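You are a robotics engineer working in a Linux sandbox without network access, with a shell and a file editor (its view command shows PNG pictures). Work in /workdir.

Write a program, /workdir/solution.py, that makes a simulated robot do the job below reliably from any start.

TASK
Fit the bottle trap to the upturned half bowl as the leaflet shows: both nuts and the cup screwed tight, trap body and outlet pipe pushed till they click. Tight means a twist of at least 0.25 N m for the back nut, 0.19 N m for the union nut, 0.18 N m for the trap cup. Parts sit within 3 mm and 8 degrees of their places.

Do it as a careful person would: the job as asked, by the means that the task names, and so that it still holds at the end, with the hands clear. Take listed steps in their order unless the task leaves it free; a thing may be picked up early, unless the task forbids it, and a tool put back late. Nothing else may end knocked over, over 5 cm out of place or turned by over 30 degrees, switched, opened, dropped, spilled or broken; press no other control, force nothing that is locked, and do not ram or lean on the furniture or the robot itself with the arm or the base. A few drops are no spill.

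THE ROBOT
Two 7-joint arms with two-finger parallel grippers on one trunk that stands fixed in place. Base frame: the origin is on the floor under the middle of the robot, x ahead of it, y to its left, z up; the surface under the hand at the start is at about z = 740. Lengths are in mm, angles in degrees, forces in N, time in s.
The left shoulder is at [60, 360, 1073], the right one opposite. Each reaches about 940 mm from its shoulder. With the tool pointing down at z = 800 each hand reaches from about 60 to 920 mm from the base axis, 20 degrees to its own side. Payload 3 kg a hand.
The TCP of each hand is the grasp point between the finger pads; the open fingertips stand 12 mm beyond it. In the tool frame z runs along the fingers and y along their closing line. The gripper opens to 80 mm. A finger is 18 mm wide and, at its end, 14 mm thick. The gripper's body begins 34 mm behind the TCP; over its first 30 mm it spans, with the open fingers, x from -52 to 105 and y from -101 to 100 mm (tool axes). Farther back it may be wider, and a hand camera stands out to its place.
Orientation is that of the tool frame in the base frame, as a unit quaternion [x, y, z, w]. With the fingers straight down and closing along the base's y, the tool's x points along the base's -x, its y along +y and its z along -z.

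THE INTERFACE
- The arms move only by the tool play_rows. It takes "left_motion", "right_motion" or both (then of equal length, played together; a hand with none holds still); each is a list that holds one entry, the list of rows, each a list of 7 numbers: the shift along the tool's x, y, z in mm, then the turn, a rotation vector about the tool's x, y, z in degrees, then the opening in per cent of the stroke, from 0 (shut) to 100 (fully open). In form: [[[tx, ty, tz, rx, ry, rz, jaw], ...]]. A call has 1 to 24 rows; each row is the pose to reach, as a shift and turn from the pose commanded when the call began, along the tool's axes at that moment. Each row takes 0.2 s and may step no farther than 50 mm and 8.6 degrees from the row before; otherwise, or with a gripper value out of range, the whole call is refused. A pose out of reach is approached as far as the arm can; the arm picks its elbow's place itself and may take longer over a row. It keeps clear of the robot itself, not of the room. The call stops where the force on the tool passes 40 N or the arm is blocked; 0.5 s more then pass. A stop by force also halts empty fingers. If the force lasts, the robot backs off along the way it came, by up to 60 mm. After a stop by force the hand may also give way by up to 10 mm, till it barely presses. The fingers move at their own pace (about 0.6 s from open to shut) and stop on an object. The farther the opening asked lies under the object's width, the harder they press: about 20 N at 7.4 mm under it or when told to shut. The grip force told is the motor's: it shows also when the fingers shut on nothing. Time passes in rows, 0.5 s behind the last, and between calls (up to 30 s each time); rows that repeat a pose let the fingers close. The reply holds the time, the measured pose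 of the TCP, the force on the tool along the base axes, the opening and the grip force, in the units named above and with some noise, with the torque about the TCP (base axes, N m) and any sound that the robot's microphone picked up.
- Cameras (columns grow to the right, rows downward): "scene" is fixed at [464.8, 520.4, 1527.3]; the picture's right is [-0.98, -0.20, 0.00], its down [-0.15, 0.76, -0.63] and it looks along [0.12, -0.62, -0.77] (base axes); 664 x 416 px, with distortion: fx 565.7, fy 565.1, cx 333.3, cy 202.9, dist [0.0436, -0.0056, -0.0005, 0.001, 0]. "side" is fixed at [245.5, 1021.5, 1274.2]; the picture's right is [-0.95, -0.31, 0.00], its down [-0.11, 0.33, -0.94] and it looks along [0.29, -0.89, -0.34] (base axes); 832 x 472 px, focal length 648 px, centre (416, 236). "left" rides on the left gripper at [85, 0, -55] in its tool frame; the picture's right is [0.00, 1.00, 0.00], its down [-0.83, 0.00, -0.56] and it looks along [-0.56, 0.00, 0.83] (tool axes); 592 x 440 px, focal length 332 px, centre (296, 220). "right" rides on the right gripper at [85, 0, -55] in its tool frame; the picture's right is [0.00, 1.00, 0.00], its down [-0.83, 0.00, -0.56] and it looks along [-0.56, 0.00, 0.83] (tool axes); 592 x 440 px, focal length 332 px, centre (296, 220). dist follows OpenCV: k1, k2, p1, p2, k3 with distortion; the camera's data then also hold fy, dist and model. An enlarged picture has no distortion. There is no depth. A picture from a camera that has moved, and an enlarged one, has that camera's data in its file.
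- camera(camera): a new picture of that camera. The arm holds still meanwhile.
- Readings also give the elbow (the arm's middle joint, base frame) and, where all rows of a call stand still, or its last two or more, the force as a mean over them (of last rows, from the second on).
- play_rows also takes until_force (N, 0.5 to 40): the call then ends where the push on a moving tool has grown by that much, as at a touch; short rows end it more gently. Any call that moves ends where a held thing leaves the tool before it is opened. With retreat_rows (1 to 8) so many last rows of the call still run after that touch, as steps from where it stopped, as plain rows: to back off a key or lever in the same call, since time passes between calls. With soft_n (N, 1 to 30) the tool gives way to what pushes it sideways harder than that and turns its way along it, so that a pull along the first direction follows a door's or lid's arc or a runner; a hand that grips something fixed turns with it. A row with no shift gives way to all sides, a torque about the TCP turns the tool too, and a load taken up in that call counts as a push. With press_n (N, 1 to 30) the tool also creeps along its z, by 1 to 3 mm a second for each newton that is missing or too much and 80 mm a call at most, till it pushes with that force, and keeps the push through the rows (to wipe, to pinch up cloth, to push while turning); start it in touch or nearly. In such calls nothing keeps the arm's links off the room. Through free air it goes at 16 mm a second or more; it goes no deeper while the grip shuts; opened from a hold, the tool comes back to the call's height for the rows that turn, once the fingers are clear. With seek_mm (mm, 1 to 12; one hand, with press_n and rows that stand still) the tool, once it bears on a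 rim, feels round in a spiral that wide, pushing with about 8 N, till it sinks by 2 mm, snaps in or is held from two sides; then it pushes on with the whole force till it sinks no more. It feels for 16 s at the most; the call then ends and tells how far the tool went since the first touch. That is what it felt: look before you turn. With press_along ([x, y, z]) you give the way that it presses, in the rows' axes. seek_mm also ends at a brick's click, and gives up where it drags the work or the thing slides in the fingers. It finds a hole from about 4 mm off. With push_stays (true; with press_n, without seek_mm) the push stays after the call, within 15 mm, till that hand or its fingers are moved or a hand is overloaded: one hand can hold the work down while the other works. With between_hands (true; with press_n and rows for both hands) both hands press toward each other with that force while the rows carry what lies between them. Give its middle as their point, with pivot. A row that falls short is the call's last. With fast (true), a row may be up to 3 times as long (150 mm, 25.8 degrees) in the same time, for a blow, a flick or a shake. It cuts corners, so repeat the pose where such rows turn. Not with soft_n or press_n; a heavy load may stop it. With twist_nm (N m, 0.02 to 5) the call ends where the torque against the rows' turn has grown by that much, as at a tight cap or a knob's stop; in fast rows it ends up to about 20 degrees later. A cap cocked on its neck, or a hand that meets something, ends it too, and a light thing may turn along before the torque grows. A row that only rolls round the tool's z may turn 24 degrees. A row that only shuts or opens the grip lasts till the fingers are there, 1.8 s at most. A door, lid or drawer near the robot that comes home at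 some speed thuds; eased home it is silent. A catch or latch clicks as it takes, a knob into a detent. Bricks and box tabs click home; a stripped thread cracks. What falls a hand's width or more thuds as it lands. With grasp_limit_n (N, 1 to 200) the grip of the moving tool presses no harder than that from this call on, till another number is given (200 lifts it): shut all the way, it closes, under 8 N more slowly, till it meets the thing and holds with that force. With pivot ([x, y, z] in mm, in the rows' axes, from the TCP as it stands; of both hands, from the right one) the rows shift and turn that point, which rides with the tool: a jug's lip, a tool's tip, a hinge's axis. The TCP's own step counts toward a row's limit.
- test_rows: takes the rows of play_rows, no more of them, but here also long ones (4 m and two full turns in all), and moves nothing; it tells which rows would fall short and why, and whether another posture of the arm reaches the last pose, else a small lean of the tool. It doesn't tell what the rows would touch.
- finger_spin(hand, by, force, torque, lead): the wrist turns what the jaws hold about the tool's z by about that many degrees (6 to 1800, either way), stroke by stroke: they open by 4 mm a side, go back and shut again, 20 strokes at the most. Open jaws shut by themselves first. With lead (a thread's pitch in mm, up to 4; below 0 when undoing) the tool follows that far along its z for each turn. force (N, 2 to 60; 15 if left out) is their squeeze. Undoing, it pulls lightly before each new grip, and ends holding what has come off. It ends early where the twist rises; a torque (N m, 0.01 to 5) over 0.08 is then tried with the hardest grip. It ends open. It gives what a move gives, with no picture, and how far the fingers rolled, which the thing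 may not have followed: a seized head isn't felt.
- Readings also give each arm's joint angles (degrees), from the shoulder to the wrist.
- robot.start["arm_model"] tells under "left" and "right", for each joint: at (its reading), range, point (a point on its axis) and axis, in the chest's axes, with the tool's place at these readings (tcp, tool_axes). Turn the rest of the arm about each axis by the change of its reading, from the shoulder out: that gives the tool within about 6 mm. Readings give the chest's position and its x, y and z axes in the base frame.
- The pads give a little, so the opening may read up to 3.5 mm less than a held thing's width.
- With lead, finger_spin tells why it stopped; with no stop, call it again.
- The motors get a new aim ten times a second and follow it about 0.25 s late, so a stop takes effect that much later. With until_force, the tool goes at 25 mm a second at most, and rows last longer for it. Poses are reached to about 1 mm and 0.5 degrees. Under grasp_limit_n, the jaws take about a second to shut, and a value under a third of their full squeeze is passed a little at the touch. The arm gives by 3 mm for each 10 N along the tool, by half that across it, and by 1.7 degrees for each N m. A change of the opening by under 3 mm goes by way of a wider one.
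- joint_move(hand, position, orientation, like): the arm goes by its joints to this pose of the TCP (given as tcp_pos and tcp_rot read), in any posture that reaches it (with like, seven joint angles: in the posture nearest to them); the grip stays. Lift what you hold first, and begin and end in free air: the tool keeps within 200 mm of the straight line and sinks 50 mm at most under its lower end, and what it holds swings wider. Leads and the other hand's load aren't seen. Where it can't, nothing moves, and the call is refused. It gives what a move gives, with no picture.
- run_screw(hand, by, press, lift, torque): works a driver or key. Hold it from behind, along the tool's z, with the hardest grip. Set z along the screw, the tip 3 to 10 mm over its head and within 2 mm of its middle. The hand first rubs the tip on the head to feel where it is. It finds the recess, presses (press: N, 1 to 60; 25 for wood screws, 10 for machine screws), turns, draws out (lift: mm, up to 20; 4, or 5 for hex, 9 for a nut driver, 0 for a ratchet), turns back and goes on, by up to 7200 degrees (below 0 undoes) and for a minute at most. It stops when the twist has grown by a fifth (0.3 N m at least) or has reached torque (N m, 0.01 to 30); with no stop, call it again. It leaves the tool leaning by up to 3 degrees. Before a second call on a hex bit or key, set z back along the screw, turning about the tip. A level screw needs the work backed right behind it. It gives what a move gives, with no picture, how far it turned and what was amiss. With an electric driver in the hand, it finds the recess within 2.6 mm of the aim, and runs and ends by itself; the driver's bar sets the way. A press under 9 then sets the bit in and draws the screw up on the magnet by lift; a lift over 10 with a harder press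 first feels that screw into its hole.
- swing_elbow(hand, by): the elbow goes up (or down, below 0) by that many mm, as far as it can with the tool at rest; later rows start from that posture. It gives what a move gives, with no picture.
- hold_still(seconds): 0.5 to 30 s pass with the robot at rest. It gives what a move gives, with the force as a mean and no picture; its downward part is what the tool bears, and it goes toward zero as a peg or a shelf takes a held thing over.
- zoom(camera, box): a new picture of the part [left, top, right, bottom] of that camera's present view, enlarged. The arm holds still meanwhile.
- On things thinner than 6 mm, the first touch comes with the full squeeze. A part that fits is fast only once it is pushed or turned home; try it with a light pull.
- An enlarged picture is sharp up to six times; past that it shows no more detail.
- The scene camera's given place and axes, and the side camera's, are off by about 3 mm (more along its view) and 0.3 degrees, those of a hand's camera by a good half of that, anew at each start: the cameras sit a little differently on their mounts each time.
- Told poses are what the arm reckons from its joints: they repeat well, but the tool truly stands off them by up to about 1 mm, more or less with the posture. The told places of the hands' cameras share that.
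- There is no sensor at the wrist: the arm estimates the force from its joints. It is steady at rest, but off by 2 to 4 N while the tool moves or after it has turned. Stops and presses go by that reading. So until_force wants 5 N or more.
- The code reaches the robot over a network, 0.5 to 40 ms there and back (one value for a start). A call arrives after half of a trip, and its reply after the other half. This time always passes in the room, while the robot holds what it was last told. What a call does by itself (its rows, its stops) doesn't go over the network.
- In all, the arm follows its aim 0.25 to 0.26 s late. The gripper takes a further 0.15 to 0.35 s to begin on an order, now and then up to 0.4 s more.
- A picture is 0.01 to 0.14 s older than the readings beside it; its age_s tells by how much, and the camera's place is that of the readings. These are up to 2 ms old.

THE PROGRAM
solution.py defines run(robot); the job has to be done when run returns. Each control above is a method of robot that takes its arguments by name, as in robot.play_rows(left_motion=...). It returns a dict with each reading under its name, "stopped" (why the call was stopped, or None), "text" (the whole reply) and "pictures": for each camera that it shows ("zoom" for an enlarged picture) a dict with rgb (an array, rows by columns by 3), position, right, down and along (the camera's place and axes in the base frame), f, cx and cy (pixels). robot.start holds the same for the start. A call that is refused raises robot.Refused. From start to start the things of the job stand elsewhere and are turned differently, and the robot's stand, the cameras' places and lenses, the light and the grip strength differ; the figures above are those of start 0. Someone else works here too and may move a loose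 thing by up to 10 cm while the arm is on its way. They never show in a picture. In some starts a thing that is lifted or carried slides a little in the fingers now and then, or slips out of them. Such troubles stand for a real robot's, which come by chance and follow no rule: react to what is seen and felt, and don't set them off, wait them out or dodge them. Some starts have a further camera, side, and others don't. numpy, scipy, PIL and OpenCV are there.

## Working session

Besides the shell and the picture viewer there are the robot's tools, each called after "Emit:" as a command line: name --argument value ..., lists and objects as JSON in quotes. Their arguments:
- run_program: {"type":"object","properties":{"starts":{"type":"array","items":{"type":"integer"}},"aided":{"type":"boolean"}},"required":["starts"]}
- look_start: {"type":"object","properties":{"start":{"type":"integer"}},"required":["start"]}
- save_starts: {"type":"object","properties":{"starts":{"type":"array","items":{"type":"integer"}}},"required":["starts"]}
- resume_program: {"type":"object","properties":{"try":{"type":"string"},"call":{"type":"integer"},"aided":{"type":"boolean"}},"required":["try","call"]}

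Start 0 reads:
time: 0.0
left_tcp_pos: [570.1, 149.3, 1101.1]
left_tcp_rot: [0.0, 1.0, 0.0, 0.0]
left_force: [0.0, 0.0, 0.0]
left_wrist_torque: [0.0, 0.0, 0.0]
left_width: 80.1
left_gripper_force: 0.0
left_joint angles: [17.8, -0.5, 4.7, 114.6, 0.0, 65.9, 22.5]
left_elbow: [134.1, 329.1, 1389.9]
right_tcp_pos: [633.4, -295.7, 1051.8]
right_tcp_rot: [0.0, 1.0, 0.0, 0.0]
right_force: [0.0, 0.0, 0.0]
right_wrist_torque: [0.0, 0.0, 0.0]
right_width: 80.1
right_gripper_force: 0.1
right_joint angles: [5.6, 5.9, 0.8, 114.0, -0.1, 60.1, 6.4]
right_elbow: [174.2, -347.9, 1379.1]
chest position: [0.1, -0.0, 1073.1]
chest axes: [[1.0, 0.0004, 0.0], [-0.0004, 1.0, 0.0], [0.0, 0.0, 1.0]]
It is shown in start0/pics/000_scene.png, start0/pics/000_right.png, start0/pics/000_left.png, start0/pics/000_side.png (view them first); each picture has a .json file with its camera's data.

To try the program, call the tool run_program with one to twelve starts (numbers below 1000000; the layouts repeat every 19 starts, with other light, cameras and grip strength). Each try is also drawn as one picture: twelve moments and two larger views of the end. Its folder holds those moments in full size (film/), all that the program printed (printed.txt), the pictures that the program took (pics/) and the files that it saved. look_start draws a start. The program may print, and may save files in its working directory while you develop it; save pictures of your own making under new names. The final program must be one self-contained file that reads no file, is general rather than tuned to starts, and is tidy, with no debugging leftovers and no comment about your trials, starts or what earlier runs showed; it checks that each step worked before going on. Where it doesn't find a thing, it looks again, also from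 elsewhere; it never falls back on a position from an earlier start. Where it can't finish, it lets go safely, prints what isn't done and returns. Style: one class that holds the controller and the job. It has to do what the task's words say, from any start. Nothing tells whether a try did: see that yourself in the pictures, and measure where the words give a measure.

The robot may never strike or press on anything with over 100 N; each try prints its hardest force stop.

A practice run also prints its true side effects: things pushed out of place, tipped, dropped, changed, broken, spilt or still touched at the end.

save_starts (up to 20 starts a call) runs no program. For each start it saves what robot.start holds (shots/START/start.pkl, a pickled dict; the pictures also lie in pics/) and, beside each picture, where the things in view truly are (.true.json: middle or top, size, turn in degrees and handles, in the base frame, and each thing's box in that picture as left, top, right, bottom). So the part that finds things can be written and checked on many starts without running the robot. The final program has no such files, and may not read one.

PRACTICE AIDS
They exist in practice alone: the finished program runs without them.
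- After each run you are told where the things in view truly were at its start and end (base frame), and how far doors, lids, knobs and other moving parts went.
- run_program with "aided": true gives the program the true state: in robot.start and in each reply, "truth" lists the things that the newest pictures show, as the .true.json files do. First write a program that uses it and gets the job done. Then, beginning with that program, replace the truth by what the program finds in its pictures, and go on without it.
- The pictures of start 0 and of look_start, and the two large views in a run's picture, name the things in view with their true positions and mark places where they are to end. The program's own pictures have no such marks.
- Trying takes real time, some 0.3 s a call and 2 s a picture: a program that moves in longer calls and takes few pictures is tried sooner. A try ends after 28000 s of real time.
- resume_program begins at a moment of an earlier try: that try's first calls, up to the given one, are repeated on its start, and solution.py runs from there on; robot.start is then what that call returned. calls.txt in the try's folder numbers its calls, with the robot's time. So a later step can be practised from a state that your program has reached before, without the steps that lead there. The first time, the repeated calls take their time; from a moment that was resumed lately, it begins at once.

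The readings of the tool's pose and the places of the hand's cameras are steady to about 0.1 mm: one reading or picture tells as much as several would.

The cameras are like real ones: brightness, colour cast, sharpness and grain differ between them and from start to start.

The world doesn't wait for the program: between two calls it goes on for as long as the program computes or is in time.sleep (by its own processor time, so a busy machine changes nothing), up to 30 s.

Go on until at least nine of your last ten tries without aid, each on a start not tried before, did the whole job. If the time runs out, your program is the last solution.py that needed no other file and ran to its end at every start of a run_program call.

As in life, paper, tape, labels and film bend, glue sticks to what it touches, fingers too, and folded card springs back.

```bash
cd /workdir; ls -laR . | head -50; nproc; python3 -V; cat start0/pics/*.json
```

```text
.:
total 16
drwxr-xr-x  4 agent agent 4096 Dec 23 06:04 .
drwxr-xr-x 22 root  root  4096 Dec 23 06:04 ..
drwxr-xr-x  2 agent agent 4096 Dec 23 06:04 pics
drwxr-xr-x  3 agent agent 4096 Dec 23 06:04 start0

./pics:
total 8
drwxr-xr-x 2 agent agent 4096 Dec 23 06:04 .
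drwxr-xr-x 4 agent agent 4096 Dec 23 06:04 ..

./start0:
total 12
drwxr-xr-x 3 agent agent 4096 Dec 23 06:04 .
drwxr-xr-x 4 agent agent 4096 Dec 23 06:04 ..
drwxr-xr-x 2 agent agent 4096 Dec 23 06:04 pics

./start0/pics:
total 1840
drwxr-xr-x 2 agent agent   4096 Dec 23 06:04 .
drwxr-xr-x 3 agent agent   4096 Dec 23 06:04 ..
-rw-r--r-- 1 agent agent    193 Jan  1  1970 000_left.json
-rw-r--r-- 1 agent agent 358172 Jan  1  1970 000_left.png
-rw-r--r-- 1 agent agent    194 Jan  1  1970 000_right.json
-rw-r--r-- 1 agent agent 397364 Jan  1  1970 000_right.png
-rw-r--r-- 1 agent agent    275 Jan  1  1970 000_scene.json
-rw-r--r-- 1 agent agent 422969 Jan  1  1970 000_scene.png
-rw-r--r-- 1 agent agent    197 Jan  1  1970 000_side.json
-rw-r--r-- 1 agent agent 669048 Jan  1  1970 000_side.png
2
Python 3.13.15
{"position": [485.1, 148.8, 1155.4], "right": [-0.0007, 1.0, 0.0004], "down": [0.8272, 0.0004, 0.5619], "along": [0.5619, 0.0008, -0.8272], "f": 332.3, "cx": 296.0, "cy": 220.0, "age_s": 0.035}{"position": [549.5, -295.4, 1106.7], "right": [-0.0014, 1.0, 0.0001], "down": [0.8269, 0.0011, 0.5624], "along": [0.5624, 0.0009, -0.8269], "f": 332.3, "cx": 296.0, "cy": 220.0, "age_s": 0.046}{"position": [464.8, 520.4, 1527.3], "right": [-0.9804, -0.1971, 0.0], "down": [-0.1526, 0.7589, -0.6331], "along": [0.1248, -0.6207, -0.7741], "f": 565.7, "cx": 333.3, "cy": 202.9, "fy": 565.1, "dist": [0.0436, -0.0056, -0.0005, 0.001, 0], "model": "radial", "age_s": 0.097}{"position": [245.5, 1021.5, 1274.2], "right": [-0.9515, -0.3077, 0.0], "down": [-0.1053, 0.3257, -0.9396], "along": [0.2891, -0.894, -0.3423], "f": 648.4, "cx": 416.0, "cy": 236.0, "age_s": 0.065}
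```

View /workdir/start0/pics/000_scene.png

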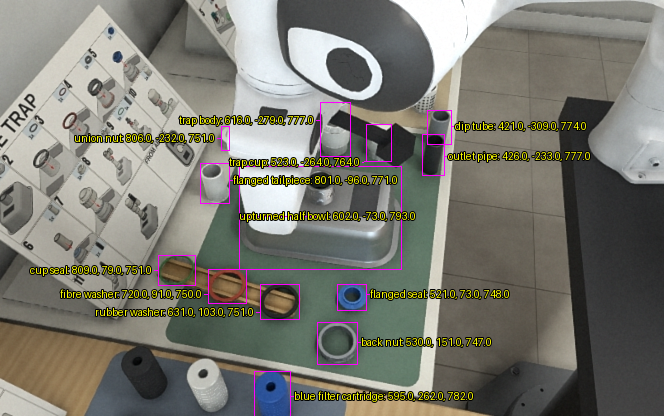

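View /workdir/start0/pics/000_right.png

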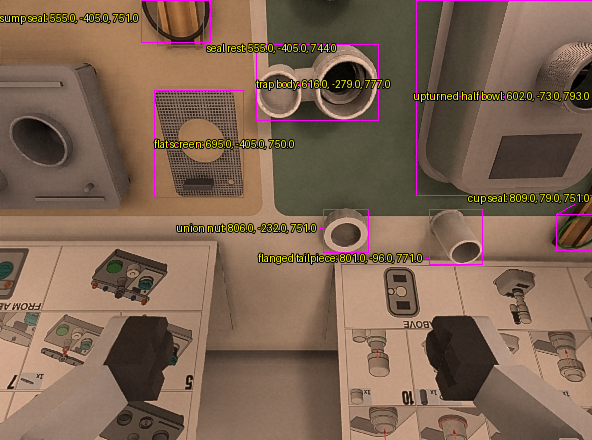

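View /workdir/start0/pics/000_left.png

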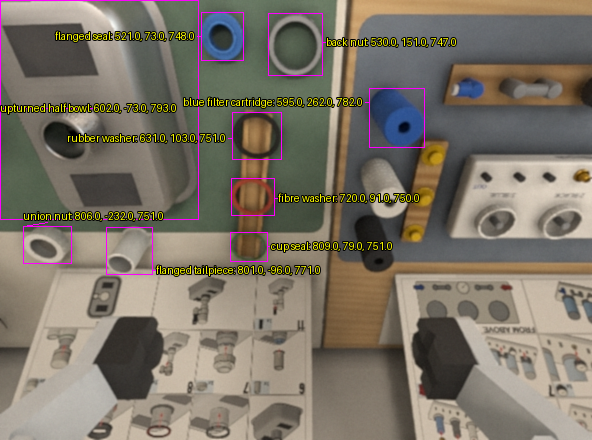

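View /workdir/start0/pics/000_side.png

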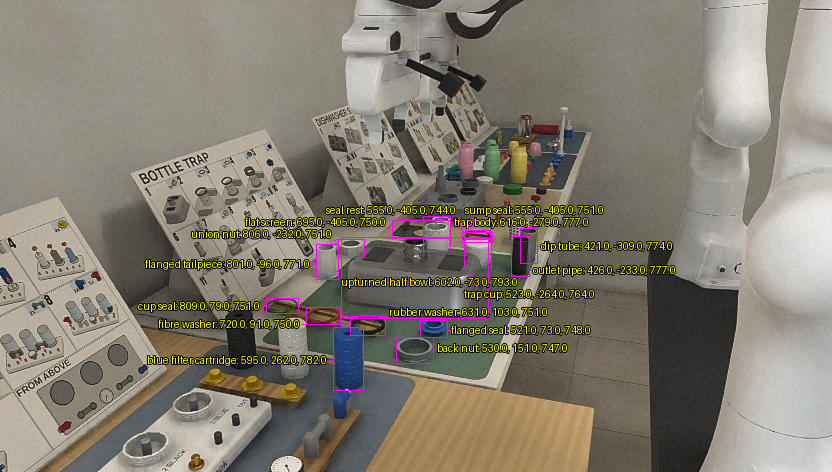

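Emit:
save_starts --starts '[0,1,2,3,4,5,6,7,8,9,10,11,12,13,14,15,16,17,18]'

```text
shots/0: start.pkl, pics/000_scene.true.json, pics/000_right.true.json, pics/000_left.true.json, pics/000_side.true.json
shots/1: start.pkl, pics/000_scene.true.json, pics/000_right.true.json, pics/000_left.true.json, pics/000_side.true.json
shots/2: start.pkl, pics/000_scene.true.json, pics/000_right.true.json, pics/000_left.true.json, pics/000_side.true.json
shots/3: start.pkl, pics/000_scene.true.json, pics/000_right.true.json, pics/000_left.true.json, pics/000_side.true.json
shots/4: start.pkl, pics/000_scene.true.json, pics/000_right.true.json, pics/000_left.true.json, pics/000_side.true.json
shots/5: start.pkl, pics/000_scene.true.json, pics/000_right.true.json, pics/000_left.true.json, pics/000_side.true.json
shots/6: start.pkl, pics/000_scene.true.json, pics/000_right.true.json, pics/000_left.true.json, pics/000_side.true.json
shots/7: start.pkl, pics/000_scene.true.json, pics/000_right.true.json, pics/000_left.true.json, pics/000_side.true.json
shots/8: start.pkl, pics/000_scene.true.json, pics/000_right.true.json, pics/000_left.true.json, pics/000_side.true.json
shots/9: start.pkl, pics/000_scene.true.json, pics/000_right.true.json, pics/000_left.true.json, pics/000_side.true.json
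shots/10: start.pkl, pics/000_scene.true.json, pics/000_right.true.json, pics/000_left.true.json, pics/000_side.true.json
shots/11: start.pkl, pics/000_scene.true.json, pics/000_right.true.json, pics/000_left.true.json, pics/000_side.true.json
shots/12: start.pkl, pics/000_scene.true.json, pics/000_right.true.json, pics/000_left.true.json, pics/000_side.true.json
shots/13: start.pkl, pics/000_scene.true.json, pics/000_right.true.json, pics/000_left.true.json, pics/000_side.true.json
shots/14: start.pkl, pics/000_scene.true.json, pics/000_right.true.json, pics/000_left.true.json, pics/000_side.true.json
shots/15: start.pkl, pics/000_scene.true.json, pics/000_right.true.json, pics/000_left.true.json, pics/000_side.true.json
shots/16: start.pkl, pics/000_scene.true.json, pics/000_right.true.json, pics/000_left.true.json, pics/000_side.true.json
shots/17: start.pkl, pics/000_scene.true.json, pics/000_right.true.json, pics/000_left.true.json, pics/000_side.true.json
shots/18: start.pkl, pics/000_scene.true.json, pics/000_right.true.json, pics/000_left.true.json, pics/000_side.true.json
```

Emit:
look_start --start 1

```text
time: 0.0
left_tcp_pos: [502.6, 257.6, 1113.5]
left_tcp_rot: [0.0, 1.0, 0.0, 0.0]
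left_force: [0.0, 0.0, 0.0]
left_wrist_torque: [0.0, 0.0, 0.0]
left_width: 79.9
left_gripper_force: 0.1
left_joint angles: [6.0, -18.0, 6.4, 131.6, 2.2, 66.3, 11.2]
left_elbow: [39.0, 353.0, 1399.1]
right_tcp_pos: [502.2, -179.4, 1119.5]
right_tcp_rot: [0.0, 1.0, 0.0, 0.0]
right_force: [0.0, 0.0, 0.0]
right_wrist_torque: [0.0, 0.0, 0.0]
right_width: 79.9
right_gripper_force: 0.1
right_joint angles: [13.8, -14.1, 7.8, 126.8, 2.1, 67.2, 20.5]
right_elbow: [59.0, -348.9, 1398.9]
chest position: [0.0, 0.1, 1073.0]
chest axes: [[1.0, 0.0, 0.0], [0.0, 1.0, 0.0], [0.0, 0.0, 1.0]]
pictures: runs/002_start1/pics/000_scene.png, runs/002_start1/pics/000_right.png, runs/002_start1/pics/000_left.png, runs/002_start1/pics/000_side.png
```

```bash
cd /workdir; ls shots/0/pics; cat shots/0/pics/000_scene.true.json; echo; python3 -c "
import pickle
s=pickle.load(open('shots/0/start.pkl','rb'))
for k,v in s.items():
    if k!='pictures': print(k, v)
for k,v in s['pictures'].items():
    print(k,{a:(b if a!='rgb' else b.shape) for a,b in v.items()})
"; pip list 2>/dev/null
```

```text
000_left.json
000_left.png
000_left.true.json
000_right.json
000_right.png
000_right.true.json
000_scene.json
000_scene.png
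000_scene.true.json
000_side.json
000_side.png
000_side.true.json
{"time_s": 0.0, "things": [{"name": "upturned half bowl", "centre": [602.0, -73.0, 793.0], "size": [174.0, 274.0, 106.0], "yaw": -88.0, "tilt": 0, "foot_top_z": [740.0, 846.0], "box": [239, 166, 401, 269]}, {"name": "rubber washer", "centre": [631.0, 103.0, 751.0], "size": [60.0, 60.0, 5.0], "yaw": -98.0, "tilt": 0, "foot_top_z": [749.0, 754.0], "box": [260, 284, 299, 319]}, {"name": "fibre washer", "centre": [720.0, 91.0, 750.0], "size": [60.0, 60.0, 3.0], "yaw": -98.0, "tilt": 0, "foot_top_z": [749.0, 752.0], "box": [208, 269, 246, 303]}, {"name": "flanged seal", "centre": [521.0, 73.0, 748.0], "size": [45.0, 45.0, 17.0], "yaw": -90.0, "tilt": 0, "foot_top_z": [740.0, 757.0], "box": [337, 284, 366, 310]}, {"name": "flanged tailpiece", "centre": [801.0, -96.0, 771.0], "size": [45.0, 45.0, 62.0], "yaw": 15.0, "tilt": 0, "foot_top_z": [740.0, 802.0], "box": [200, 163, 229, 203]}, {"name": "dip tube", "centre": [421.0, -309.0, 774.0], "size": [36.0, 36.0, 68.0], "yaw": -123.0, "tilt": 0, "foot_top_z": [740.0, 808.0], "box": [427, 110, 451, 144]}, {"name": "cup seal", "centre": [809.0, 79.0, 751.0], "size": [57.0, 57.0, 3.0], "yaw": -98.0, "tilt": 0, "foot_top_z": [749.0, 752.0], "box": [158, 255, 195, 285]}, {"name": "back nut", "centre": [530.0, 151.0, 747.0], "size": [60.0, 60.0, 14.0], "yaw": -100.0, "tilt": 0, "foot_top_z": [740.0, 754.0], "box": [317, 322, 357, 364]}, {"name": "union nut", "centre": [806.0, -232.0, 751.0], "size": [56.0, 56.0, 21.0], "yaw": -10.0, "tilt": 0, "foot_top_z": [740.0, 761.0], "box": [221, 126, 229, 150]}, {"name": "trap body", "centre": [616.0, -279.0, 777.0], "size": [105.0, 57.0, 75.0], "yaw": -85.0, "tilt": 0, "foot_top_z": [740.0, 815.0], "box": [320, 102, 350, 156]}, {"name":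 "trap cup", "centre": [523.0, -264.0, 764.0], "size": [59.0, 59.0, 47.0], "yaw": -5.0, "tilt": 0, "foot_top_z": [740.0, 787.0], "box": [366, 124, 391, 161]}, {"name": "outlet pipe", "centre": [426.0, -233.0, 777.0], "size": [32.0, 32.0, 75.0], "yaw": -80.0, "tilt": 0, "foot_top_z": [740.0, 815.0], "box": [422, 134, 444, 175]}, {"name": "sump seal", "centre": [555.0, -405.0, 751.0], "size": [61.0, 61.0, 4.0], "yaw": -90.0, "tilt": 0, "foot_top_z": [749.0, 753.0]}, {"name": "flat screen", "centre": [695.0, -405.0, 750.0], "size": [84.0, 128.0, 20.0], "yaw": -90.0, "tilt": 0, "foot_top_z": [740.0, 760.0]}, {"name": "seal rest", "centre": [555.0, -405.0, 744.0], "size": [34.0, 66.0, 9.0], "yaw": -90.0, "tilt": 0, "foot_top_z": [740.0, 749.0]}, {"name": "blue filter cartridge", "centre": [595.0, 262.0, 782.0], "size": [41.0, 39.0, 84.0], "yaw": -90.0, "tilt": 0, "foot_top_z": [740.0, 824.0], "box": [254, 371, 290, 418]}]}
stopped None
text time: 0.0
left_tcp_pos: [570.1, 149.3, 1101.1]
left_tcp_rot: [0.0, 1.0, 0.0, 0.0]
left_force: [0.0, 0.0, 0.0]
left_wrist_torque: [0.0, 0.0, 0.0]
left_width: 80.1
left_gripper_force: 0.0
left_joint angles: [17.8, -0.5, 4.7, 114.6, 0.0, 65.9, 22.5]
left_elbow: [134.1, 329.1, 1389.9]
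right_tcp_pos: [633.4, -295.7, 1051.8]
right_tcp_rot: [0.0, 1.0, 0.0, 0.0]
right_force: [0.0, 0.0, 0.0]
right_wrist_torque: [0.0, 0.0, 0.0]
right_width: 80.1
right_gripper_force: 0.1
right_joint angles: [5.6, 5.9, 0.8, 114.0, -0.1, 60.1, 6.4]
right_elbow: [174.2, -347.9, 1379.1]
chest position: [0.1, -0.0, 1073.1]
chest axes: [[1.0, 0.0004, 0.0], [-0.0004, 1.0, 0.0], [0.0, 0.0, 1.0]]
time 0.0
left_tcp_pos [570.1, 149.3, 1101.1]
left_tcp_rot [0.0, 1.0, 0.0, 0.0]
left_force [0.0, 0.0, 0.0]
left_wrist_torque [0.0, 0.0, 0.0]
left_width 80.1
left_gripper_force 0.0
left_joint angles [17.8, -0.5, 4.7, 114.6, 0.0, 65.9, 22.5]
left_elbow [134.1, 329.1, 1389.9]
right_tcp_pos [633.4, -295.7, 1051.8]
right_tcp_rot [0.0, 1.0, 0.0, 0.0]
right_force [0.0, 0.0, 0.0]
right_wrist_torque [0.0, 0.0, 0.0]
right_width 80.1
right_gripper_force 0.1
right_joint angles [5.6, 5.9, 0.8, 114.0, -0.1, 60.1, 6.4]
right_elbow [174.2, -347.9, 1379.1]
chest position [0.1, -0.0, 1073.1]
chest axes [[1.0, 0.0004, 0.0], [-0.0004, 1.0, 0.0], [0.0, 0.0, 1.0]]
arm_model {'left': {'at': [17.76, -0.47, 4.72, 114.62, 0.03, 65.86, 22.45], 'range': [[-164.0, 164.0], [-99.0, 99.0], [-164.0, 164.0], [6.0, 174.0], [-164.0, 164.0], [-33.0, 179.0], [-209.0, 119.0]], 'point': [[60.0, 360.0, 0.0], [60.0, 360.0, 0.0], [57.5, 360.8, 316.0], [133.8, 329.3, 316.7], [488.7, 182.4, 234.9], [488.7, 182.4, 234.9], [570.1, 148.8, 127.9]], 'axis': [[0.0, 0.0, -1.0], [0.305, 0.9524, 0.0], [0.0078, -0.0025, -1.0], [0.3823, 0.924, 0.0007], [-0.8433, 0.3486, 0.409], [0.3821, 0.9241, 0.0002], [0.0, -0.0002, 1.0]], 'slides': [False, False, False, False, False, False, False], 'tcp': [570.1, 148.8, 27.9], 'tool_axes': [[-1.0, 0.0002, 0.0], [0.0002, 1.0, 0.0002], [0.0, 0.0002, -1.0]]}, 'right': {'at': [5.62, 5.93, 0.78, 113.98, -0.1, 60.08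, 6.41], 'range': [[-164.0, 164.0], [-99.0, 99.0], [-164.0, 164.0], [6.0, 174.0], [-164.0, 164.0], [-33.0, 179.0], [-209.0, 119.0]], 'point': [[60.0, -360.0, 0.0], [60.0, -360.0, 0.0], [92.5, -356.8, 314.3], [174.0, -347.7, 305.8], [545.7, -305.9, 185.9], [545.7, -305.9, 185.9], [633.2, -296.0, 78.9]], 'axis': [[0.0, 0.0, 1.0], [-0.0979, 0.9952, 0.0], [0.1027, 0.0101, 0.9947], [-0.1113, 0.9938, 0.0014], [0.8614, 0.0972, -0.4985], [-0.1122, 0.9937, -0.0001], [0.0003, -0.0001, -1.0]], 'slides': [False, False, False, False, False, False, False], 'tcp': [633.2, -296.0, -21.1], 'tool_axes': [[-1.0, -0.0004, -0.0003], [-0.0004, 1.0, -0.0001], [0.0003, -0.0001, -1.0]]}}
scene {'position': array([ 464.8,  520.4, 1527.3]), 'right': array([-0.9804, -0.1971,  0.    ]), 'down': array([-0.1526,  0.7589, -0.6331]), 'along': array([ 0.1248, -0.6207, -0.7741]), 'f': 565.7, 'cx': 333.3, 'cy': 202.9, 'fy': 565.1, 'dist': array([ 0.0436, -0.0056, -0.0005,  0.001 ,  0.    ]), 'model': 'radial', 'age_s': 0.097, 'rgb': (416, 664, 3)}
right {'position': array([ 549.5, -295.4, 1106.7]), 'right': array([-1.4e-03,  1.0e+00,  1.0e-04]), 'down': array([0.8269, 0.0011, 0.5624]), 'along': array([ 0.5624,  0.0009, -0.8269]), 'f': 332.3, 'cx': 296.0, 'cy': 220.0, 'age_s': 0.046, 'rgb': (440, 592, 3)}
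left {'position': array([ 485.1,  148.8, 1155.4]), 'right': array([-7.e-04,  1.e+00,  4.e-04]), 'down': array([8.272e-01, 4.000e-04, 5.619e-01]), 'along': array([ 5.619e-01,  8.000e-04, -8.272e-01]), 'f': 332.3, 'cx': 296.0, 'cy': 220.0, 'age_s': 0.035, 'rgb': (440, 592, 3)}
side {'position': array([ 245.5, 1021.5, 1274.2]), 'right': array([-0.9515, -0.3077,  0.    ]), 'down': array([-0.1053,  0.3257, -0.9396]), 'along': array([ 0.2891, -0.894 , -0.3423]), 'f': 648.4, 'cx': 416.0, 'cy': 236.0, 'age_s': 0.065, 'rgb': (472, 832, 3)}
```

View /workdir/runs/002_start1/pics/000_scene.png

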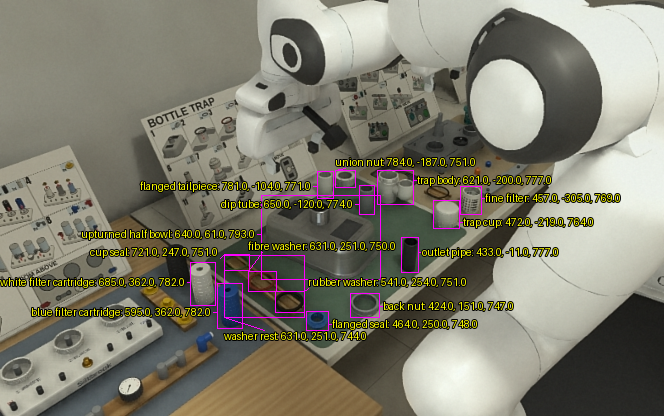

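```bash
cd /workdir; cat > tab.py <<'E'
import json,glob,pickle,numpy as np
names=['upturned half bowl','rubber washer','fibre washer','cup seal','washer rest','back nut','flanged seal','flanged tailpiece','union nut','trap body','dip tube','trap cup','outlet pipe']
for s in range(19):
    T={}
    for f in glob.glob(f'shots/{s}/pics/*.true.json'):
        for t in json.load(open(f))['things']: T[t['name']]=t
    st=pickle.load(open(f'shots/{s}/start.pkl','rb'))
    print('==',s,list(st['pictures']),st['pictures']['scene']['position'],st['left_tcp_pos'],st['right_tcp_pos'],st['chest position'], st['pictures']['left']['rgb'].shape, st['pictures']['left']['f'], st['pictures']['left'].get('dist'))
    print('  '+' | '.join(f"{n.split()[0][:4]}{n.split()[-1][:4]} {T[n]['centre'][0]:.0f},{T[n]['centre'][1]:.0f},{T[n]['yaw']:.0f}" if n in T else n+' --' for n in names))
    print('  sizes', [ (T[n]['size'],T[n]['foot_top_z']) for n in ['upturned half bowl','washer rest'] if n in T], [ (n,t['centre'][:2]) for n,t in T.items() if n not in names])
E
python3 tab.py
```

```text
== 0 ['scene', 'right', 'left', 'side'] [ 464.8  520.4 1527.3] [570.1, 149.3, 1101.1] [633.4, -295.7, 1051.8] [0.1, -0.0, 1073.1] (440, 592, 3) 332.3 None
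  uptubowl 602,-73,-88 | rubbwash 631,103,-98 | fibrwash 720,91,-98 | cupseal 809,79,-98 | washer rest -- | backnut 530,151,-100 | flanseal 521,73,-90 | flantail 801,-96,15 | unionut 806,-232,-10 | trapbody 616,-279,-85 | diptube 421,-309,-123 | trapcup 523,-264,-5 | outlpipe 426,-233,-80
  sizes [([174.0, 274.0, 106.0], [740.0, 846.0])] [('sump seal', [555.0, -405.0]), ('flat screen', [695.0, -405.0]), ('seal rest', [555.0, -405.0]), ('blue filter cartridge', [595.0, 262.0])]
== 1 ['scene', 'right', 'left', 'side'] [-112.4  821.  1575.4] [502.6, 257.6, 1113.5] [502.2, -179.4, 1119.5] [0.0, 0.1, 1073.0] (440, 592, 3) 332.3 None
  uptubowl 640,61,-80 | rubbwash 541,254,-92 | fibrwash 631,251,-92 | cupseal 721,247,-92 | washrest 631,251,-92 | backnut 424,151,3 | flanseal 464,250,71 | flantail 781,-104,-83 | unionut 784,-187,-35 | trapbody 621,-200,179 | diptube 650,-120,122 | trapcup 472,-219,-70 | outlpipe 433,-11,15
  sizes [([174.0, 274.0, 106.0], [740.0, 846.0]), ([34.0, 236.0, 9.0], [740.0, 749.0])] [('blue filter cartridge', [595.0, 362.0]), ('fine filter', [457.0, -305.0]), ('white filter cartridge', [685.0, 362.0])]
== 2 ['scene', 'right', 'left', 'side'] [ 368.4 -755.7 1358.1] [588.4, 279.8, 1031.7] [507.1, -211.3, 1034.7] [0.1, 0.1, 1073.0] (440, 592, 3) 332.3 None
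  uptubowl 660,-15,-90 | rubbwash 580,205,-92 | fibrwash 670,202,-92 | cupseal 760,199,-92 | washer rest -- | backnut 486,175,30 | flanseal 470,-46,144 | flantail 467,-216,-106 | unionut 796,-222,109 | trapbody 619,-153,-5 | diptube 513,-282,82 | trapcup 604,-262,-105 | outlpipe 755,125,111
  sizes [([174.0, 274.0, 106.0], [740.0, 846.0])] [('blue filter cartridge', [645.0, 312.0]), ('outlet elbow', [620.0, 392.0]), ('white filter cartridge', [735.0, 312.0]), ('fine filter', [507.0, -355.0])]
== 3 ['scene', 'right', 'left', 'side'] [ 169.3 -969.5 1634.9] [507.4, 249.0, 1115.1] [637.2, -219.8, 1064.0] [-0.1, -0.2, 1072.9] (440, 592, 3) 332.3 None
  uptubowl 610,-15,-90 | rubbwash 609,144,-92 | fibrwash 699,142,-92 | cupseal 789,139,-92 | washer rest -- | backnut 463,146,165 | flanseal 407,-19,151 | flantail 803,3,-108 | unionut 775,-199,-101 | trapbody 650,-195,-100 | diptube 525,-257,74 | trapcup 545,-161,29 | outlpipe 406,-248,-96
  sizes [([174.0, 274.0, 106.0], [740.0, 846.0])] [('blue filter cartridge', [595.0, 312.0]), ('sump seal', [555.0, -355.0]), ('flat screen', [695.0, -355.0]), ('seal rest', [555.0, -355.0])]
== 4 ['scene', 'right', 'left', 'side'] [ 219.  -693.3 1505.8] [620.7, 180.4, 1110.2] [522.5, -196.2, 1130.0] [-0.0, 0.1, 1073.0] (440, 592, 3) 332.3 None
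  uptubowl 621,-41,-85 | rubbwash 601,135,-91 | fibrwash 691,134,-91 | cupseal 781,132,-91 | washrest 691,134,-91 | backnut 484,138,37 | flanseal 419,23,109 | flantail 750,-177,0 | unionut 683,-289,140 | trapbody 449,-220,86 | diptube 581,-215,106 | trapcup 565,-309,-20 | outlpipe 435,-320,155
  sizes [([174.0, 274.0, 106.0], [740.0, 846.0]), ([34.0, 236.0, 9.0], [740.0, 749.0])] [('blue filter cartridge', [595.0, 262.0]), ('white filter cartridge', [685.0, 262.0]), ('black filter cartridge', [775.0, 262.0])]
== 5 ['scene', 'right', 'left', 'side'] [ 958.4 -889.2 1753.5] [533.4, 144.4, 1040.8] [456.6, -246.5, 1043.2] [0.0, -0.0, 1072.9] (440, 592, 3) 332.3 None
  uptubowl 667,-83,-89 | rubbwash 573,146,-92 | fibrwash 663,142,-92 | cupseal 753,139,-92 | washrest 663,142,-92 | backnut 470,132,75 | flanseal 666,55,17 | flantail 753,-220,77 | unionut 815,-318,-1 | trapbody 649,-283,-87 | diptube 462,23,43 | trapcup 469,-117,-173 | outlpipe 444,-265,-150
  sizes [([174.0, 274.0, 106.0], [740.0, 846.0]), ([34.0, 236.0, 9.0], [740.0, 749.0])] [('blue filter cartridge', [595.0, 262.0]), ('fine filter', [457.0, -405.0]), ('white filter cartridge', [685.0, 262.0])]
== 6 ['scene', 'right', 'left', 'side'] [  107.9 -1362.3  1843.8] [524.7, 225.1, 1063.4] [505.7, -284.2, 1107.4] [-0.1, 0.0, 1073.0] (440, 592, 3) 332.3 None
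  uptubowl 681,-23,-87 | rubbwash 634,203,-88 | fibrwash 724,205,-88 | cupseal 814,208,-88 | washer rest -- | backnut 543,189,-74 | flanseal 499,-7,176 | flantail 781,-158,-3 | unionut 866,-279,-114 | trapbody 676,-212,-80 | diptube 572,113,-105 | trapcup 526,-267,-129 | outlpipe 492,-145,156
  sizes [([174.0, 274.0, 106.0], [740.0, 846.0])] [('blue filter cartridge', [645.0, 312.0]), ('fine filter', [507.0, -355.0]), ('outlet elbow', [620.0, 393.0]), ('white filter cartridge', [735.0, 312.0])]
== 7 ['scene', 'right', 'left', 'side'] [ 296.3 -756.7 1400.6] [616.9, 151.5, 1044.4] [607.0, -294.4, 1108.0] [0.1, 0.1, 1073.0] (440, 592, 3) 332.3 None
  uptubowl 685,-23,-91 | rubbwash 599,157,-92 | fibrwash 689,154,-92 | cupseal 778,150,-92 | washrest 689,154,-92 | backnut 504,113,-92 | flanseal 461,-141,-161 | flantail 788,-201,-60 | unionut 780,-314,-88 | trapbody 686,-208,-112 | diptube 502,-29,117 | trapcup 558,-308,-118 | outlpipe 545,-171,-145
  sizes [([174.0, 274.0, 106.0], [740.0, 846.0]), ([34.0, 236.0, 9.0], [740.0, 749.0])] [('blue filter cartridge', [645.0, 262.0]), ('white filter cartridge', [735.0, 262.0]), ('outlet elbow', [620.0, 343.0])]
== 8 ['scene', 'right', 'left', 'side'] [ 877.9  507.  1547.3] [498.2, 154.7, 1112.9] [584.9, -374.0, 1058.6] [-0.0, 0.1, 1073.2] (440, 592, 3) 332.3 None
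  uptubowl 662,-63,-89 | rubbwash 562,143,-106 | fibrwash 648,118,-106 | cupseal 735,94,-106 | washer rest -- | backnut 466,44,-12 | flanseal 468,-93,113 | flantail 852,-217,-56 | unionut 865,-330,-91 | trapbody 714,-280,-70 | diptube 629,-242,-179 | trapcup 570,-310,98 | outlpipe 561,-206,-58
  sizes [([174.0, 274.0, 106.0], [740.0, 846.0])] [('fine filter', [507.0, -405.0]), ('sump seal', [605.0, -405.0]), ('seal rest', [605.0, -405.0]), ('blue nozzle', [587.0, -515.0])]
== 9 ['scene', 'right', 'left', 'side'] [ 177.2 -904.  1648.5] [550.9, 248.2, 1076.0] [669.2, -192.6, 1090.0] [-0.0, -0.0, 1073.2] (440, 592, 3) 332.3 None
  uptubowl 631,-26,-93 | rubbwash 557,209,-90 | fibrwash 647,209,-90 | cupseal 737,209,-90 | washrest 647,209,-90 | backnut 462,123,-111 | flanseal 643,130,-173 | flantail 739,-160,80 | unionut 833,-259,-41 | trapbody 635,-189,-90 | diptube 548,-165,-98 | trapcup 527,-278,94 | outlpipe 459,-192,153
  sizes [([174.0, 274.0, 106.0], [740.0, 846.0]), ([34.0, 236.0, 9.0], [740.0, 749.0])] [('blue filter cartridge', [595.0, 312.0]), ('white filter cartridge', [685.0, 312.0]), ('outlet elbow', [570.0, 393.0])]
== 10 ['scene', 'right', 'left', 'side'] [ 799.3  581.5 1580.9] [518.8, 279.8, 1089.8] [507.4, -184.5, 1102.6] [0.1, -0.0, 1073.2] (440, 592, 3) 332.3 None
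  uptubowl 650,61,-81 | rubbwash 661,254,-89 | fibrwash 751,255,-89 | cupseal 841,256,-89 | washer rest -- | backnut 428,155,64 | flanseal 452,-36,57 | flantail 751,-95,-165 | unionut 759,-212,-89 | trapbody 644,-176,-83 | diptube 422,39,-60 | trapcup 511,-177,140 | outlpipe 426,-196,-172
  sizes [([174.0, 274.0, 106.0], [740.0, 846.0])] [('blue filter cartridge', [595.0, 362.0]), ('fine filter', [457.0, -305.0]), ('white filter cartridge', [685.0, 362.0]), ('outlet elbow', [570.0, 443.0])]
== 11 ['scene', 'right', 'left', 'side'] [ 174.6  572.6 1434.7] [554.8, 245.4, 1121.9] [612.0, -282.6, 1110.6] [0.1, -0.0, 1072.9] (440, 592, 3) 332.3 None
  uptubowl 635,-24,86 | rubbwash 551,140,-87 | fibrwash 641,144,-87 | cupseal 730,148,-87 | washer rest -- | backnut 418,139,-139 | flanseal 439,-73,62 | flantail 734,-171,-98 | unionut 742,-267,-93 | trapbody 621,-207,173 | diptube 441,-171,64 | trapcup 475,-266,-22 | outlpipe 571,-315,59
  sizes [([174.0, 274.0, 106.0], [740.0, 846.0])] [('blue filter cartridge', [595.0, 262.0]), ('white filter cartridge', [685.0, 262.0]), ('outlet elbow', [570.0, 342.0]), ('sump seal', [555.0, -405.0])]
== 12 ['scene', 'right', 'left', 'side'] [ 956.   358.7 1563.4] [515.9, 206.0, 1130.4] [586.1, -325.2, 1034.6] [0.1, 0.0, 1073.0] (440, 592, 3) 332.3 None
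  uptubowl 648,-41,-80 | rubbwash 539,155,-88 | fibrwash 629,157,-88 | cupseal 719,160,-88 | washer rest -- | backnut 396,120,-86 | flanseal 418,-18,-112 | flantail 738,-199,64 | unionut 750,-306,-83 | trapbody 635,-261,-95 | diptube 544,-206,-64 | trapcup 506,-305,-66 | outlpipe 460,-123,164
  sizes [([174.0, 274.0, 106.0], [740.0, 846.0])] [('sump seal', [555.0, -405.0]), ('seal rest', [555.0, -405.0]), ('fine filter', [457.0, -405.0]), ('flat screen', [695.0, -405.0])]
== 13 ['scene', 'right', 'left', 'side'] [ 163.4 -596.6 1395.6] [475.9, 270.4, 1047.3] [582.1, -225.2, 1087.8] [-0.1, -0.1, 1073.0] (440, 592, 3) 332.3 None
  uptubowl 638,49,-93 | rubbwash 525,225,-83 | fibrwash 614,235,-83 | cupseal 703,246,-83 | washrest 614,235,-83 | backnut 429,249,-25 | flanseal 441,155,-177 | flantail 770,-130,154 | unionut 430,-206,-58 | trapbody 675,-122,71 | diptube 451,69,-53 | trapcup 460,-119,3 | outlpipe 533,-182,-3
  sizes [([174.0, 274.0, 106.0], [740.0, 846.0]), ([34.0, 236.0, 9.0], [740.0, 749.0])] [('blue filter cartridge', [595.0, 362.0]), ('outlet elbow', [570.0, 443.0]), ('sump seal', [555.0, -305.0])]
== 14 ['scene', 'right', 'left', 'side'] [ 383.1  497.7 1400. ] [407.0, 49.7, 1084.3] [490.0, -342.8, 1060.7] [-0.0, -0.1, 1072.9] (440, 592, 3) 332.3 None
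  uptubowl 723,-170,-89 | rubbwash 654,42,-89 | fibrwash 744,43,-89 | cupseal 834,45,-89 | washer rest -- | backnut 544,62,-24 | flanseal 539,-28,103 | flantail 864,-337,-78 | unionut 553,-332,-124 | trapbody 762,-368,-77 | diptube 716,-32,-144 | trapcup 550,-435,98 | outlpipe 534,-142,26
  sizes [([174.0, 274.0, 106.0], [740.0, 846.0])] [('fine filter', [557.0, -505.0]), ('sump seal', [655.0, -505.0]), ('seal rest', [655.0, -505.0]), ('blue filter cartridge', [695.0, 162.0])]
== 15 ['scene', 'right', 'left', 'side'] [ 341.3 -774.4 1443.6] [670.3, 184.9, 1038.9] [558.2, -331.5, 1031.1] [-0.0, 0.2, 1072.8] (440, 592, 3) 332.3 None
  uptubowl 622,-165,-92 | rubbwash 540,48,-88 | fibrwash 630,51,-88 | cupseal 720,55,-88 | washer rest -- | backnut 440,-12,-180 | flanseal 542,-28,-104 | flantail 750,-305,-79 | unionut 748,-382,-92 | trapbody 646,-357,-97 | diptube 557,-395,-165 | trapcup 458,-393,86 | outlpipe 442,-278,102
  sizes [([174.0, 274.0, 106.0], [740.0, 846.0])] [('white filter cartridge', [685.0, 162.0]), ('blue filter cartridge', [595.0, 162.0]), ('black filter cartridge', [775.0, 162.0]), ('end stopper', [655.0, 230.0])]
== 16 ['scene', 'right', 'left', 'side'] [ 742.4 -492.8 1602.7] [543.8, 321.8, 1118.6] [517.3, -153.0, 1084.5] [-0.1, 0.0, 1072.9] (440, 592, 3) 332.3 None
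  uptubowl 610,-15,-90 | rubbwash 580,200,-89 | fibrwash 670,202,-89 | cupseal 760,203,-89 | washer rest -- | backnut 441,149,93 | flanseal 735,118,113 | flantail 734,-165,-88 | unionut 727,-247,-91 | trapbody 654,-176,-91 | diptube 419,-32,-26 | trapcup 515,-251,87 | outlpipe 564,-154,89
  sizes [([174.0, 274.0, 106.0], [740.0, 846.0])] [('blue filter cartridge', [595.0, 312.0]), ('outlet elbow', [570.0, 392.0]), ('white filter cartridge', [685.0, 312.0]), ('fine filter', [457.0, -355.0])]
== 17 ['scene', 'right', 'left', 'side'] [ 223.5 -812.5 1666.2] [560.6, 320.3, 1074.5] [581.2, -208.6, 1130.1] [-0.1, -0.1, 1073.0] (440, 592, 3) 332.3 None
  uptubowl 660,35,-90 | rubbwash 586,239,-86 | fibrwash 676,246,-86 | cupseal 765,252,-86 | washrest 676,246,-86 | backnut 481,192,31 | flanseal 670,172,85 | flantail 735,-121,-86 | unionut 803,-203,149 | trapbody 636,-175,-92 | diptube 507,-116,41 | trapcup 511,-219,-26 | outlpipe 482,7,-166
  sizes [([174.0, 274.0, 106.0], [740.0, 846.0]), ([34.0, 236.0, 9.0], [740.0, 749.0])] [('blue filter cartridge', [645.0, 362.0]), ('outlet elbow', [620.0, 443.0]), ('white filter cartridge', [735.0, 362.0])]
== 18 ['scene', 'right', 'left', 'side'] [ 712.7 -682.  1603.4] [616.4, 187.6, 1093.9] [567.0, -395.9, 1068.2] [0.1, 0.1, 1073.0] (440, 592, 3) 332.3 None
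  uptubowl 751,-108,-89 | rubbwash 613,69,-96 | fibrwash 703,59,-96 | cupseal 792,50,-96 | washer rest -- | backnut 541,-31,6 | flanseal 537,-254,78 | flantail 852,-267,-180 | unionut 848,-357,-77 | trapbody 744,-277,-96 | diptube 569,-183,-136 | trapcup 638,-372,-89 | outlpipe 563,-382,-103
  sizes [([174.0, 274.0, 106.0], [740.0, 846.0])] [('fine filter', [557.0, -455.0]), ('blue filter cartridge', [695.0, 212.0]), ('sump seal', [655.0, -455.0]), ('seal rest', [655.0, -455.0])]
```

```bash
cd /workdir; mkdir -p dev; cat > dev/base.py <<'E'
import numpy as np, cv2
from scipy.spatial.transform import Rotation as Rot
DOWN = np.diag([-1.0, 1.0, -1.0])
def rz(a): return Rot.from_euler('z', a, degrees=True).as_matrix()
def ry(a): return Rot.from_euler('y', a, degrees=True).as_matrix()
def rx(a): return Rot.from_euler('x', a, degrees=True).as_matrix()
class Base:
    def __init__(s, robot):
        s.r = robot; s.last = robot.start
        s.p = {h: np.array(robot.start[h+'_tcp_pos'], float) for h in ('left','right')}
        s.R = {h: Rot.from_quat(robot.start[h+'_tcp_rot']).as_matrix() for h in ('left','right')}
        s.jaw = {h: 100 for h in ('left','right')}
    def pose(s,h):
        return np.array(s.last[h+'_tcp_pos'],float), Rot.from_quat(s.last[h+'_tcp_rot']).as_matrix()
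    def move(s,h,p=None,R=None,jaw=None,step=45,astep=8,hold=0,**kw):
        p0,R0=s.p[h],s.R[h]
        p=p0 if p is None else np.array(p,float); R=R0 if R is None else R
        if jaw is not None: s.jaw[h]=jaw
        rv=Rot.from_matrix(R0.T@R).as_rotvec(degrees=True)
        n=max(1,int(np.ceil(max(np.linalg.norm(p-p0)/step,np.linalg.norm(rv)/astep))))
        poses=[(p0+(p-p0)*k/n, R0@Rot.from_rotvec(rv*k/n,degrees=True).as_matrix()) for k in range(1,n+1)]+[(p,R)]*hold
        while poses:
            ch,poses=poses[:20],poses[20:]
            p0,R0=s.p[h],s.R[h]
            rows=[[*(R0.T@(a-p0)),*Rot.from_matrix(R0.T@b).as_rotvec(degrees=True),s.jaw[h]] for a,b in ch]
            rows=[[float(x) for x in r] for r in rows]
            s.last=s.r.play_rows(**{h+'_motion':[rows]},**kw)
            if s.last['stopped']:
                print('stopped',s.last['stopped']); s.p[h],s.R[h]=s.pose(h); break
            s.p[h],s.R[h]=ch[-1]
        return s.last
E
cat dev/base.py > solution.py; cat >> solution.py <<'E'
def run(robot):
    b=Base(robot)
    r=b.move('left',[650,-50,1150],ry(-10)@DOWN,jaw=100)
    print(r['text']); print(r.keys(), r['pictures'].keys())
    r=b.move('left',[720,-50,1050],ry(-25)@DOWN,jaw=100)
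    print(r['text'])
    r=robot.camera(camera='left')
    print(r['text'])
    r=robot.zoom(camera='left',box=[100,0,500,300])
    print(r['text'], {k:(v if k!='rgb' else v.shape) for k,v in r['pictures']['zoom'].items()})
    r=robot.zoom(camera='side',box=[120,120,330,330])
    print(r['text'])
E
```

```text
(no output)
```

Emit:
run_program --starts '[0]' --aided true

```text
start 0: the program ran to its end; ended at 3 s after 5 calls; force stops 0; side effects: none; picture: runs/003_start0/film.png
truly, at the start (base frame, mm): upturned half bowl middle [602.0, -73.0, 793.0], turned -88.0 degrees; rubber washer middle [631.0, 103.0, 751.0], turned -98.0 degrees; fibre washer middle [720.0, 91.0, 750.0], turned -98.0 degrees; flanged seal middle [521.0, 73.0, 748.0], turned -90.0 degrees; flanged tailpiece middle [801.0, -96.0, 771.0], turned 15.0 degrees; dip tube middle [421.0, -309.0, 774.0], turned -123.0 degrees; cup seal middle [809.0, 79.0, 751.0], turned -98.0 degrees; back nut middle [530.0, 151.0, 747.0], turned -100.0 degrees; union nut middle [806.0, -232.0, 751.0], turned -10.0 degrees; trap body middle [616.0, -279.0, 777.0], turned -85.0 degrees; trap cup middle [523.0, -264.0, 764.0], turned -5.0 degrees; outlet pipe middle [426.0, -233.0, 777.0], turned -80.0 degrees; sump seal middle [555.0, -405.0, 751.0], turned -90.0 degrees; flat screen middle [695.0, -405.0, 750.0], turned -90.0 degrees; seal rest middle [555.0, -405.0, 744.0], turned -90.0 degrees; blue filter cartridge middle [595.0, 262.0, 782.0], turned -90.0 degrees
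truly, at the end (base frame, mm): upturned half bowl middle [602.0, -73.0, 793.0], turned -88.0 degrees; rubber washer middle [631.0, 103.0, 751.0], turned -98.0 degrees; fibre washer middle [720.0, 91.0, 750.0], turned -98.0 degrees; flanged seal middle [521.0, 73.0, 748.0], turned -90.0 degrees; flanged tailpiece middle [801.0, -96.0, 771.0], turned 15.0 degrees; dip tube middle [421.0, -309.0, 774.0], turned -123.0 degrees; cup seal middle [809.0, 79.0, 751.0], turned -98.0 degrees; back nut middle [530.0, 151.0, 747.0], turned -100.0 degrees; union nut middle [806.0, -232.0, 751.0], turned -10.0 degrees; trap body middle [616.0, -279.0, 777.0], turned -85.0 degrees; trap cup middle [523.0, -264.0, 764.0], turned -5.0 degrees; outlet pipe middle [426.0, -233.0, 777.0], turned -80.0 degrees; trap leaflet middle [960.0, -34.0, 873.0], turned -91.0 degrees; sump seal middle [555.0, -405.0, 751.0], turned -90.0 degrees; flat screen middle [695.0, -405.0, 750.0], turned -90.0 degrees; seal rest middle [555.0, -405.0, 744.0], turned -90.0 degrees
time: 1.6
left_tcp_pos: [649.5, -50.4, 1150.0]
left_tcp_rot: [-0.002, 0.996, 0.001, 0.084]
left_force: [1.5, 0.2, 0.6]
left_wrist_torque: [-0.05, 0.11, -0.01]
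left_width: 80.1
left_gripper_force: 0.1
left_joint angles: [29.0, 26.0, 9.9, 73.3, -10.7, 73.7, 40.2]
left_elbow: [237.9, 244.9, 1320.9]
right_tcp_pos: [633.1, -295.7, 1052.2]
right_tcp_rot: [0.0, 1.0, 0.0, 0.001]
right_force: [1.0, 0.1, -0.2]
right_wrist_torque: [-0.07, 0.1, -0.07]
right_width: 80.1
right_gripper_force: 0.1
right_joint angles: [5.6, 5.9, 0.8, 114.0, -0.1, 60.1, 6.4]
right_elbow: [174.2, -347.9, 1379.1]
left joints allow a turn about the tool's z of: [260.0, -80.0]
chest position: [-0.1, 0.3, 1073.1]
chest axes: [[1.0, -0.0001, 0.0002], [0.0001, 1.0, -0.0003], [-0.0002, 0.0003, 1.0]]
dict_keys(['stopped', 'text', 'time', 'left_tcp_pos', 'left_tcp_rot', 'left_force', 'left_wrist_torque', 'left_width', 'left_gripper_force', 'left_joint angles', 'left_elbow', 'right_tcp_pos', 'right_tcp_rot', 'right_force', 'right_wrist_torque', 'right_width', 'right_gripper_force', 'right_joint angles', 'right_elbow', "left joints allow a turn about the tool's z of", 'chest position', 'chest axes', 'truth', 'pictures']) dict_keys([])
time: 2.8
left_tcp_pos: [720.1, -50.7, 1050.4]
left_tcp_rot: [0.001, 0.976, -0.002, 0.216]
left_force: [1.0, -0.7, 1.6]
left_wrist_torque: [0.0, 0.12, 0.05]
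left_width: 80.1
left_gripper_force: 0.0
left_joint angles: [30.4, 32.6, 4.7, 81.8, -22.2, 46.7, 46.5]
left_elbow: [263.0, 233.0, 1295.1]
right_tcp_pos: [633.3, -296.0, 1051.9]
right_tcp_rot: [0.0, 1.0, 0.0, 0.0]
right_force: [0.8, -0.1, -0.3]
right_wrist_torque: [0.0, -0.07, -0.08]
right_width: 80.1
right_gripper_force: 0.0
right_joint angles: [5.6, 5.9, 0.8, 114.0, -0.1, 60.1, 6.4]
right_elbow: [174.2, -347.9, 1379.1]
left joints allow a turn about the tool's z of: [270.0, -100.0]
chest position: [0.1, -0.0, 1073.1]
chest axes: [[1.0, 0.0, 0.0], [0.0, 1.0, 0.0], [0.0, 0.0, 1.0]]
taken
1.47 times; it has an f, cx and cy of its own {'position': array([ 619.9,  -51.1, 1063.2]), 'right': array([-5.0e-04,  1.0e+00, -1.9e-03]), 'down': array([0.515 , 0.0018, 0.8572]), 'along': array([ 8.572e-01, -6.000e-04, -5.150e-01]), 'f': 487.3, 'cx': 290.1, 'cy': 322.7, 'age_s': 0.049, 'rgb': (440, 592, 3)}
2.25 times; it has an f, cx and cy of its own
```

```bash
cd /workdir; ls -R runs/003_start0; cat runs/003_start0/calls.txt
```

```text
runs/003_start0:
calls.txt
film
film.png
pics
printed.txt
solution.py

runs/003_start0/film:
00_0s.png
01_0s.png
02_0s.png
03_0s.png
04_0s.png
05_0s.png
06_3s.png
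07_3s.png
08_3s.png
09_3s.png
10_3s.png
11_3s.png

runs/003_start0/pics:
000_left.json
000_left.png
000_right.json
000_right.png
000_scene.json
000_scene.png
000_side.json
000_side.png
003_left.json
003_left.png
004_zoom.json
004_zoom.png
005_zoom.json
005_zoom.png
1 1.6 s play_rows
2 2.8 s play_rows
3 2.9 s camera
4 2.9 s zoom
5 2.9 s zoom
```

View /workdir/runs/003_start0/film.png

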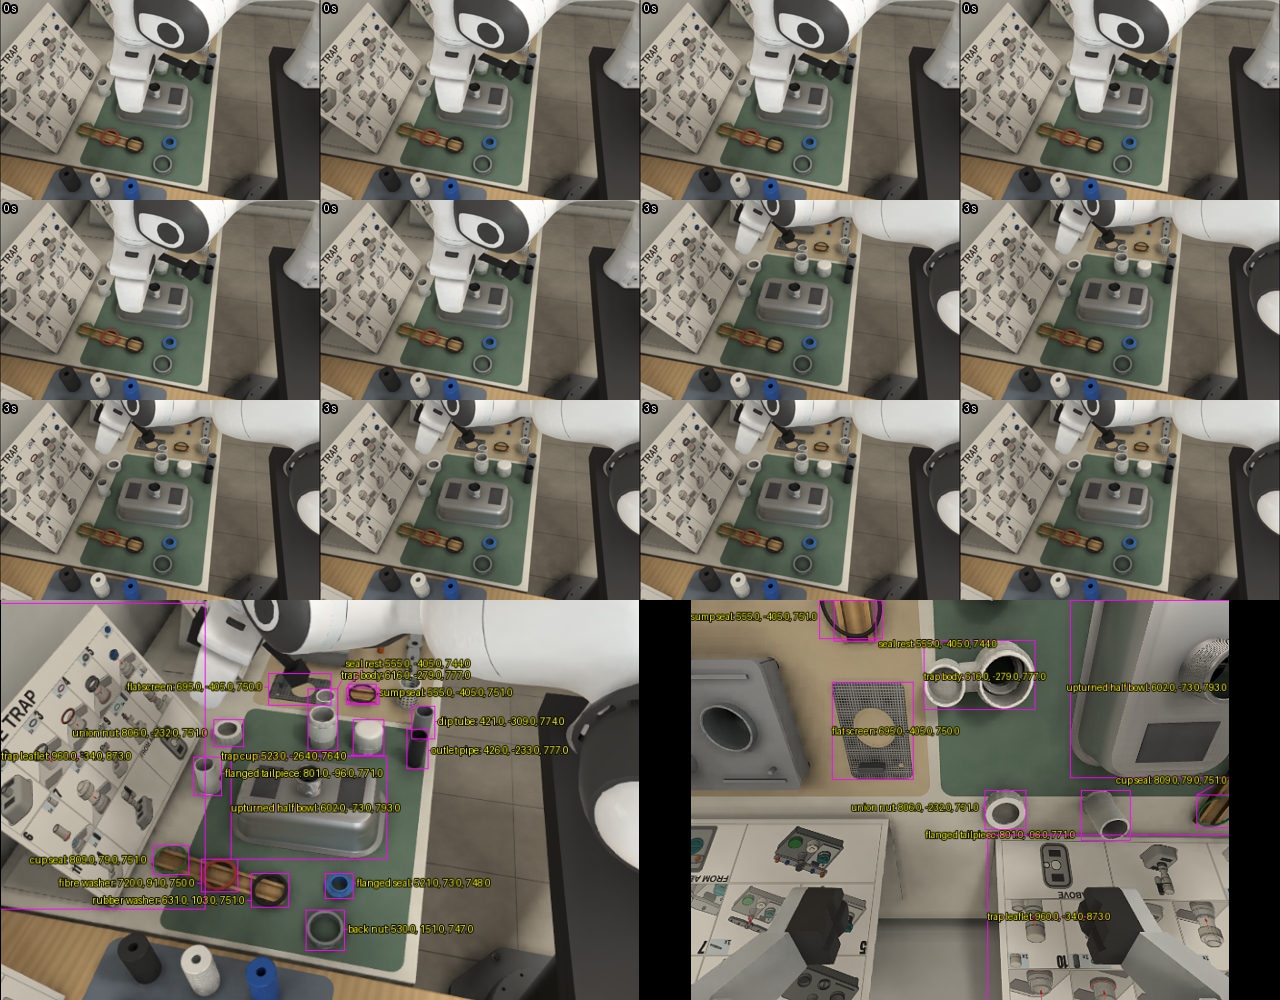

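```bash
cd /workdir; python3 -c "
from PIL import Image
a=Image.open('runs/003_start0/pics/003_left.png').rotate(180).resize((1184,880),Image.LANCZOS); a.save('dev/v.png')"
```

```text
(no output)
```

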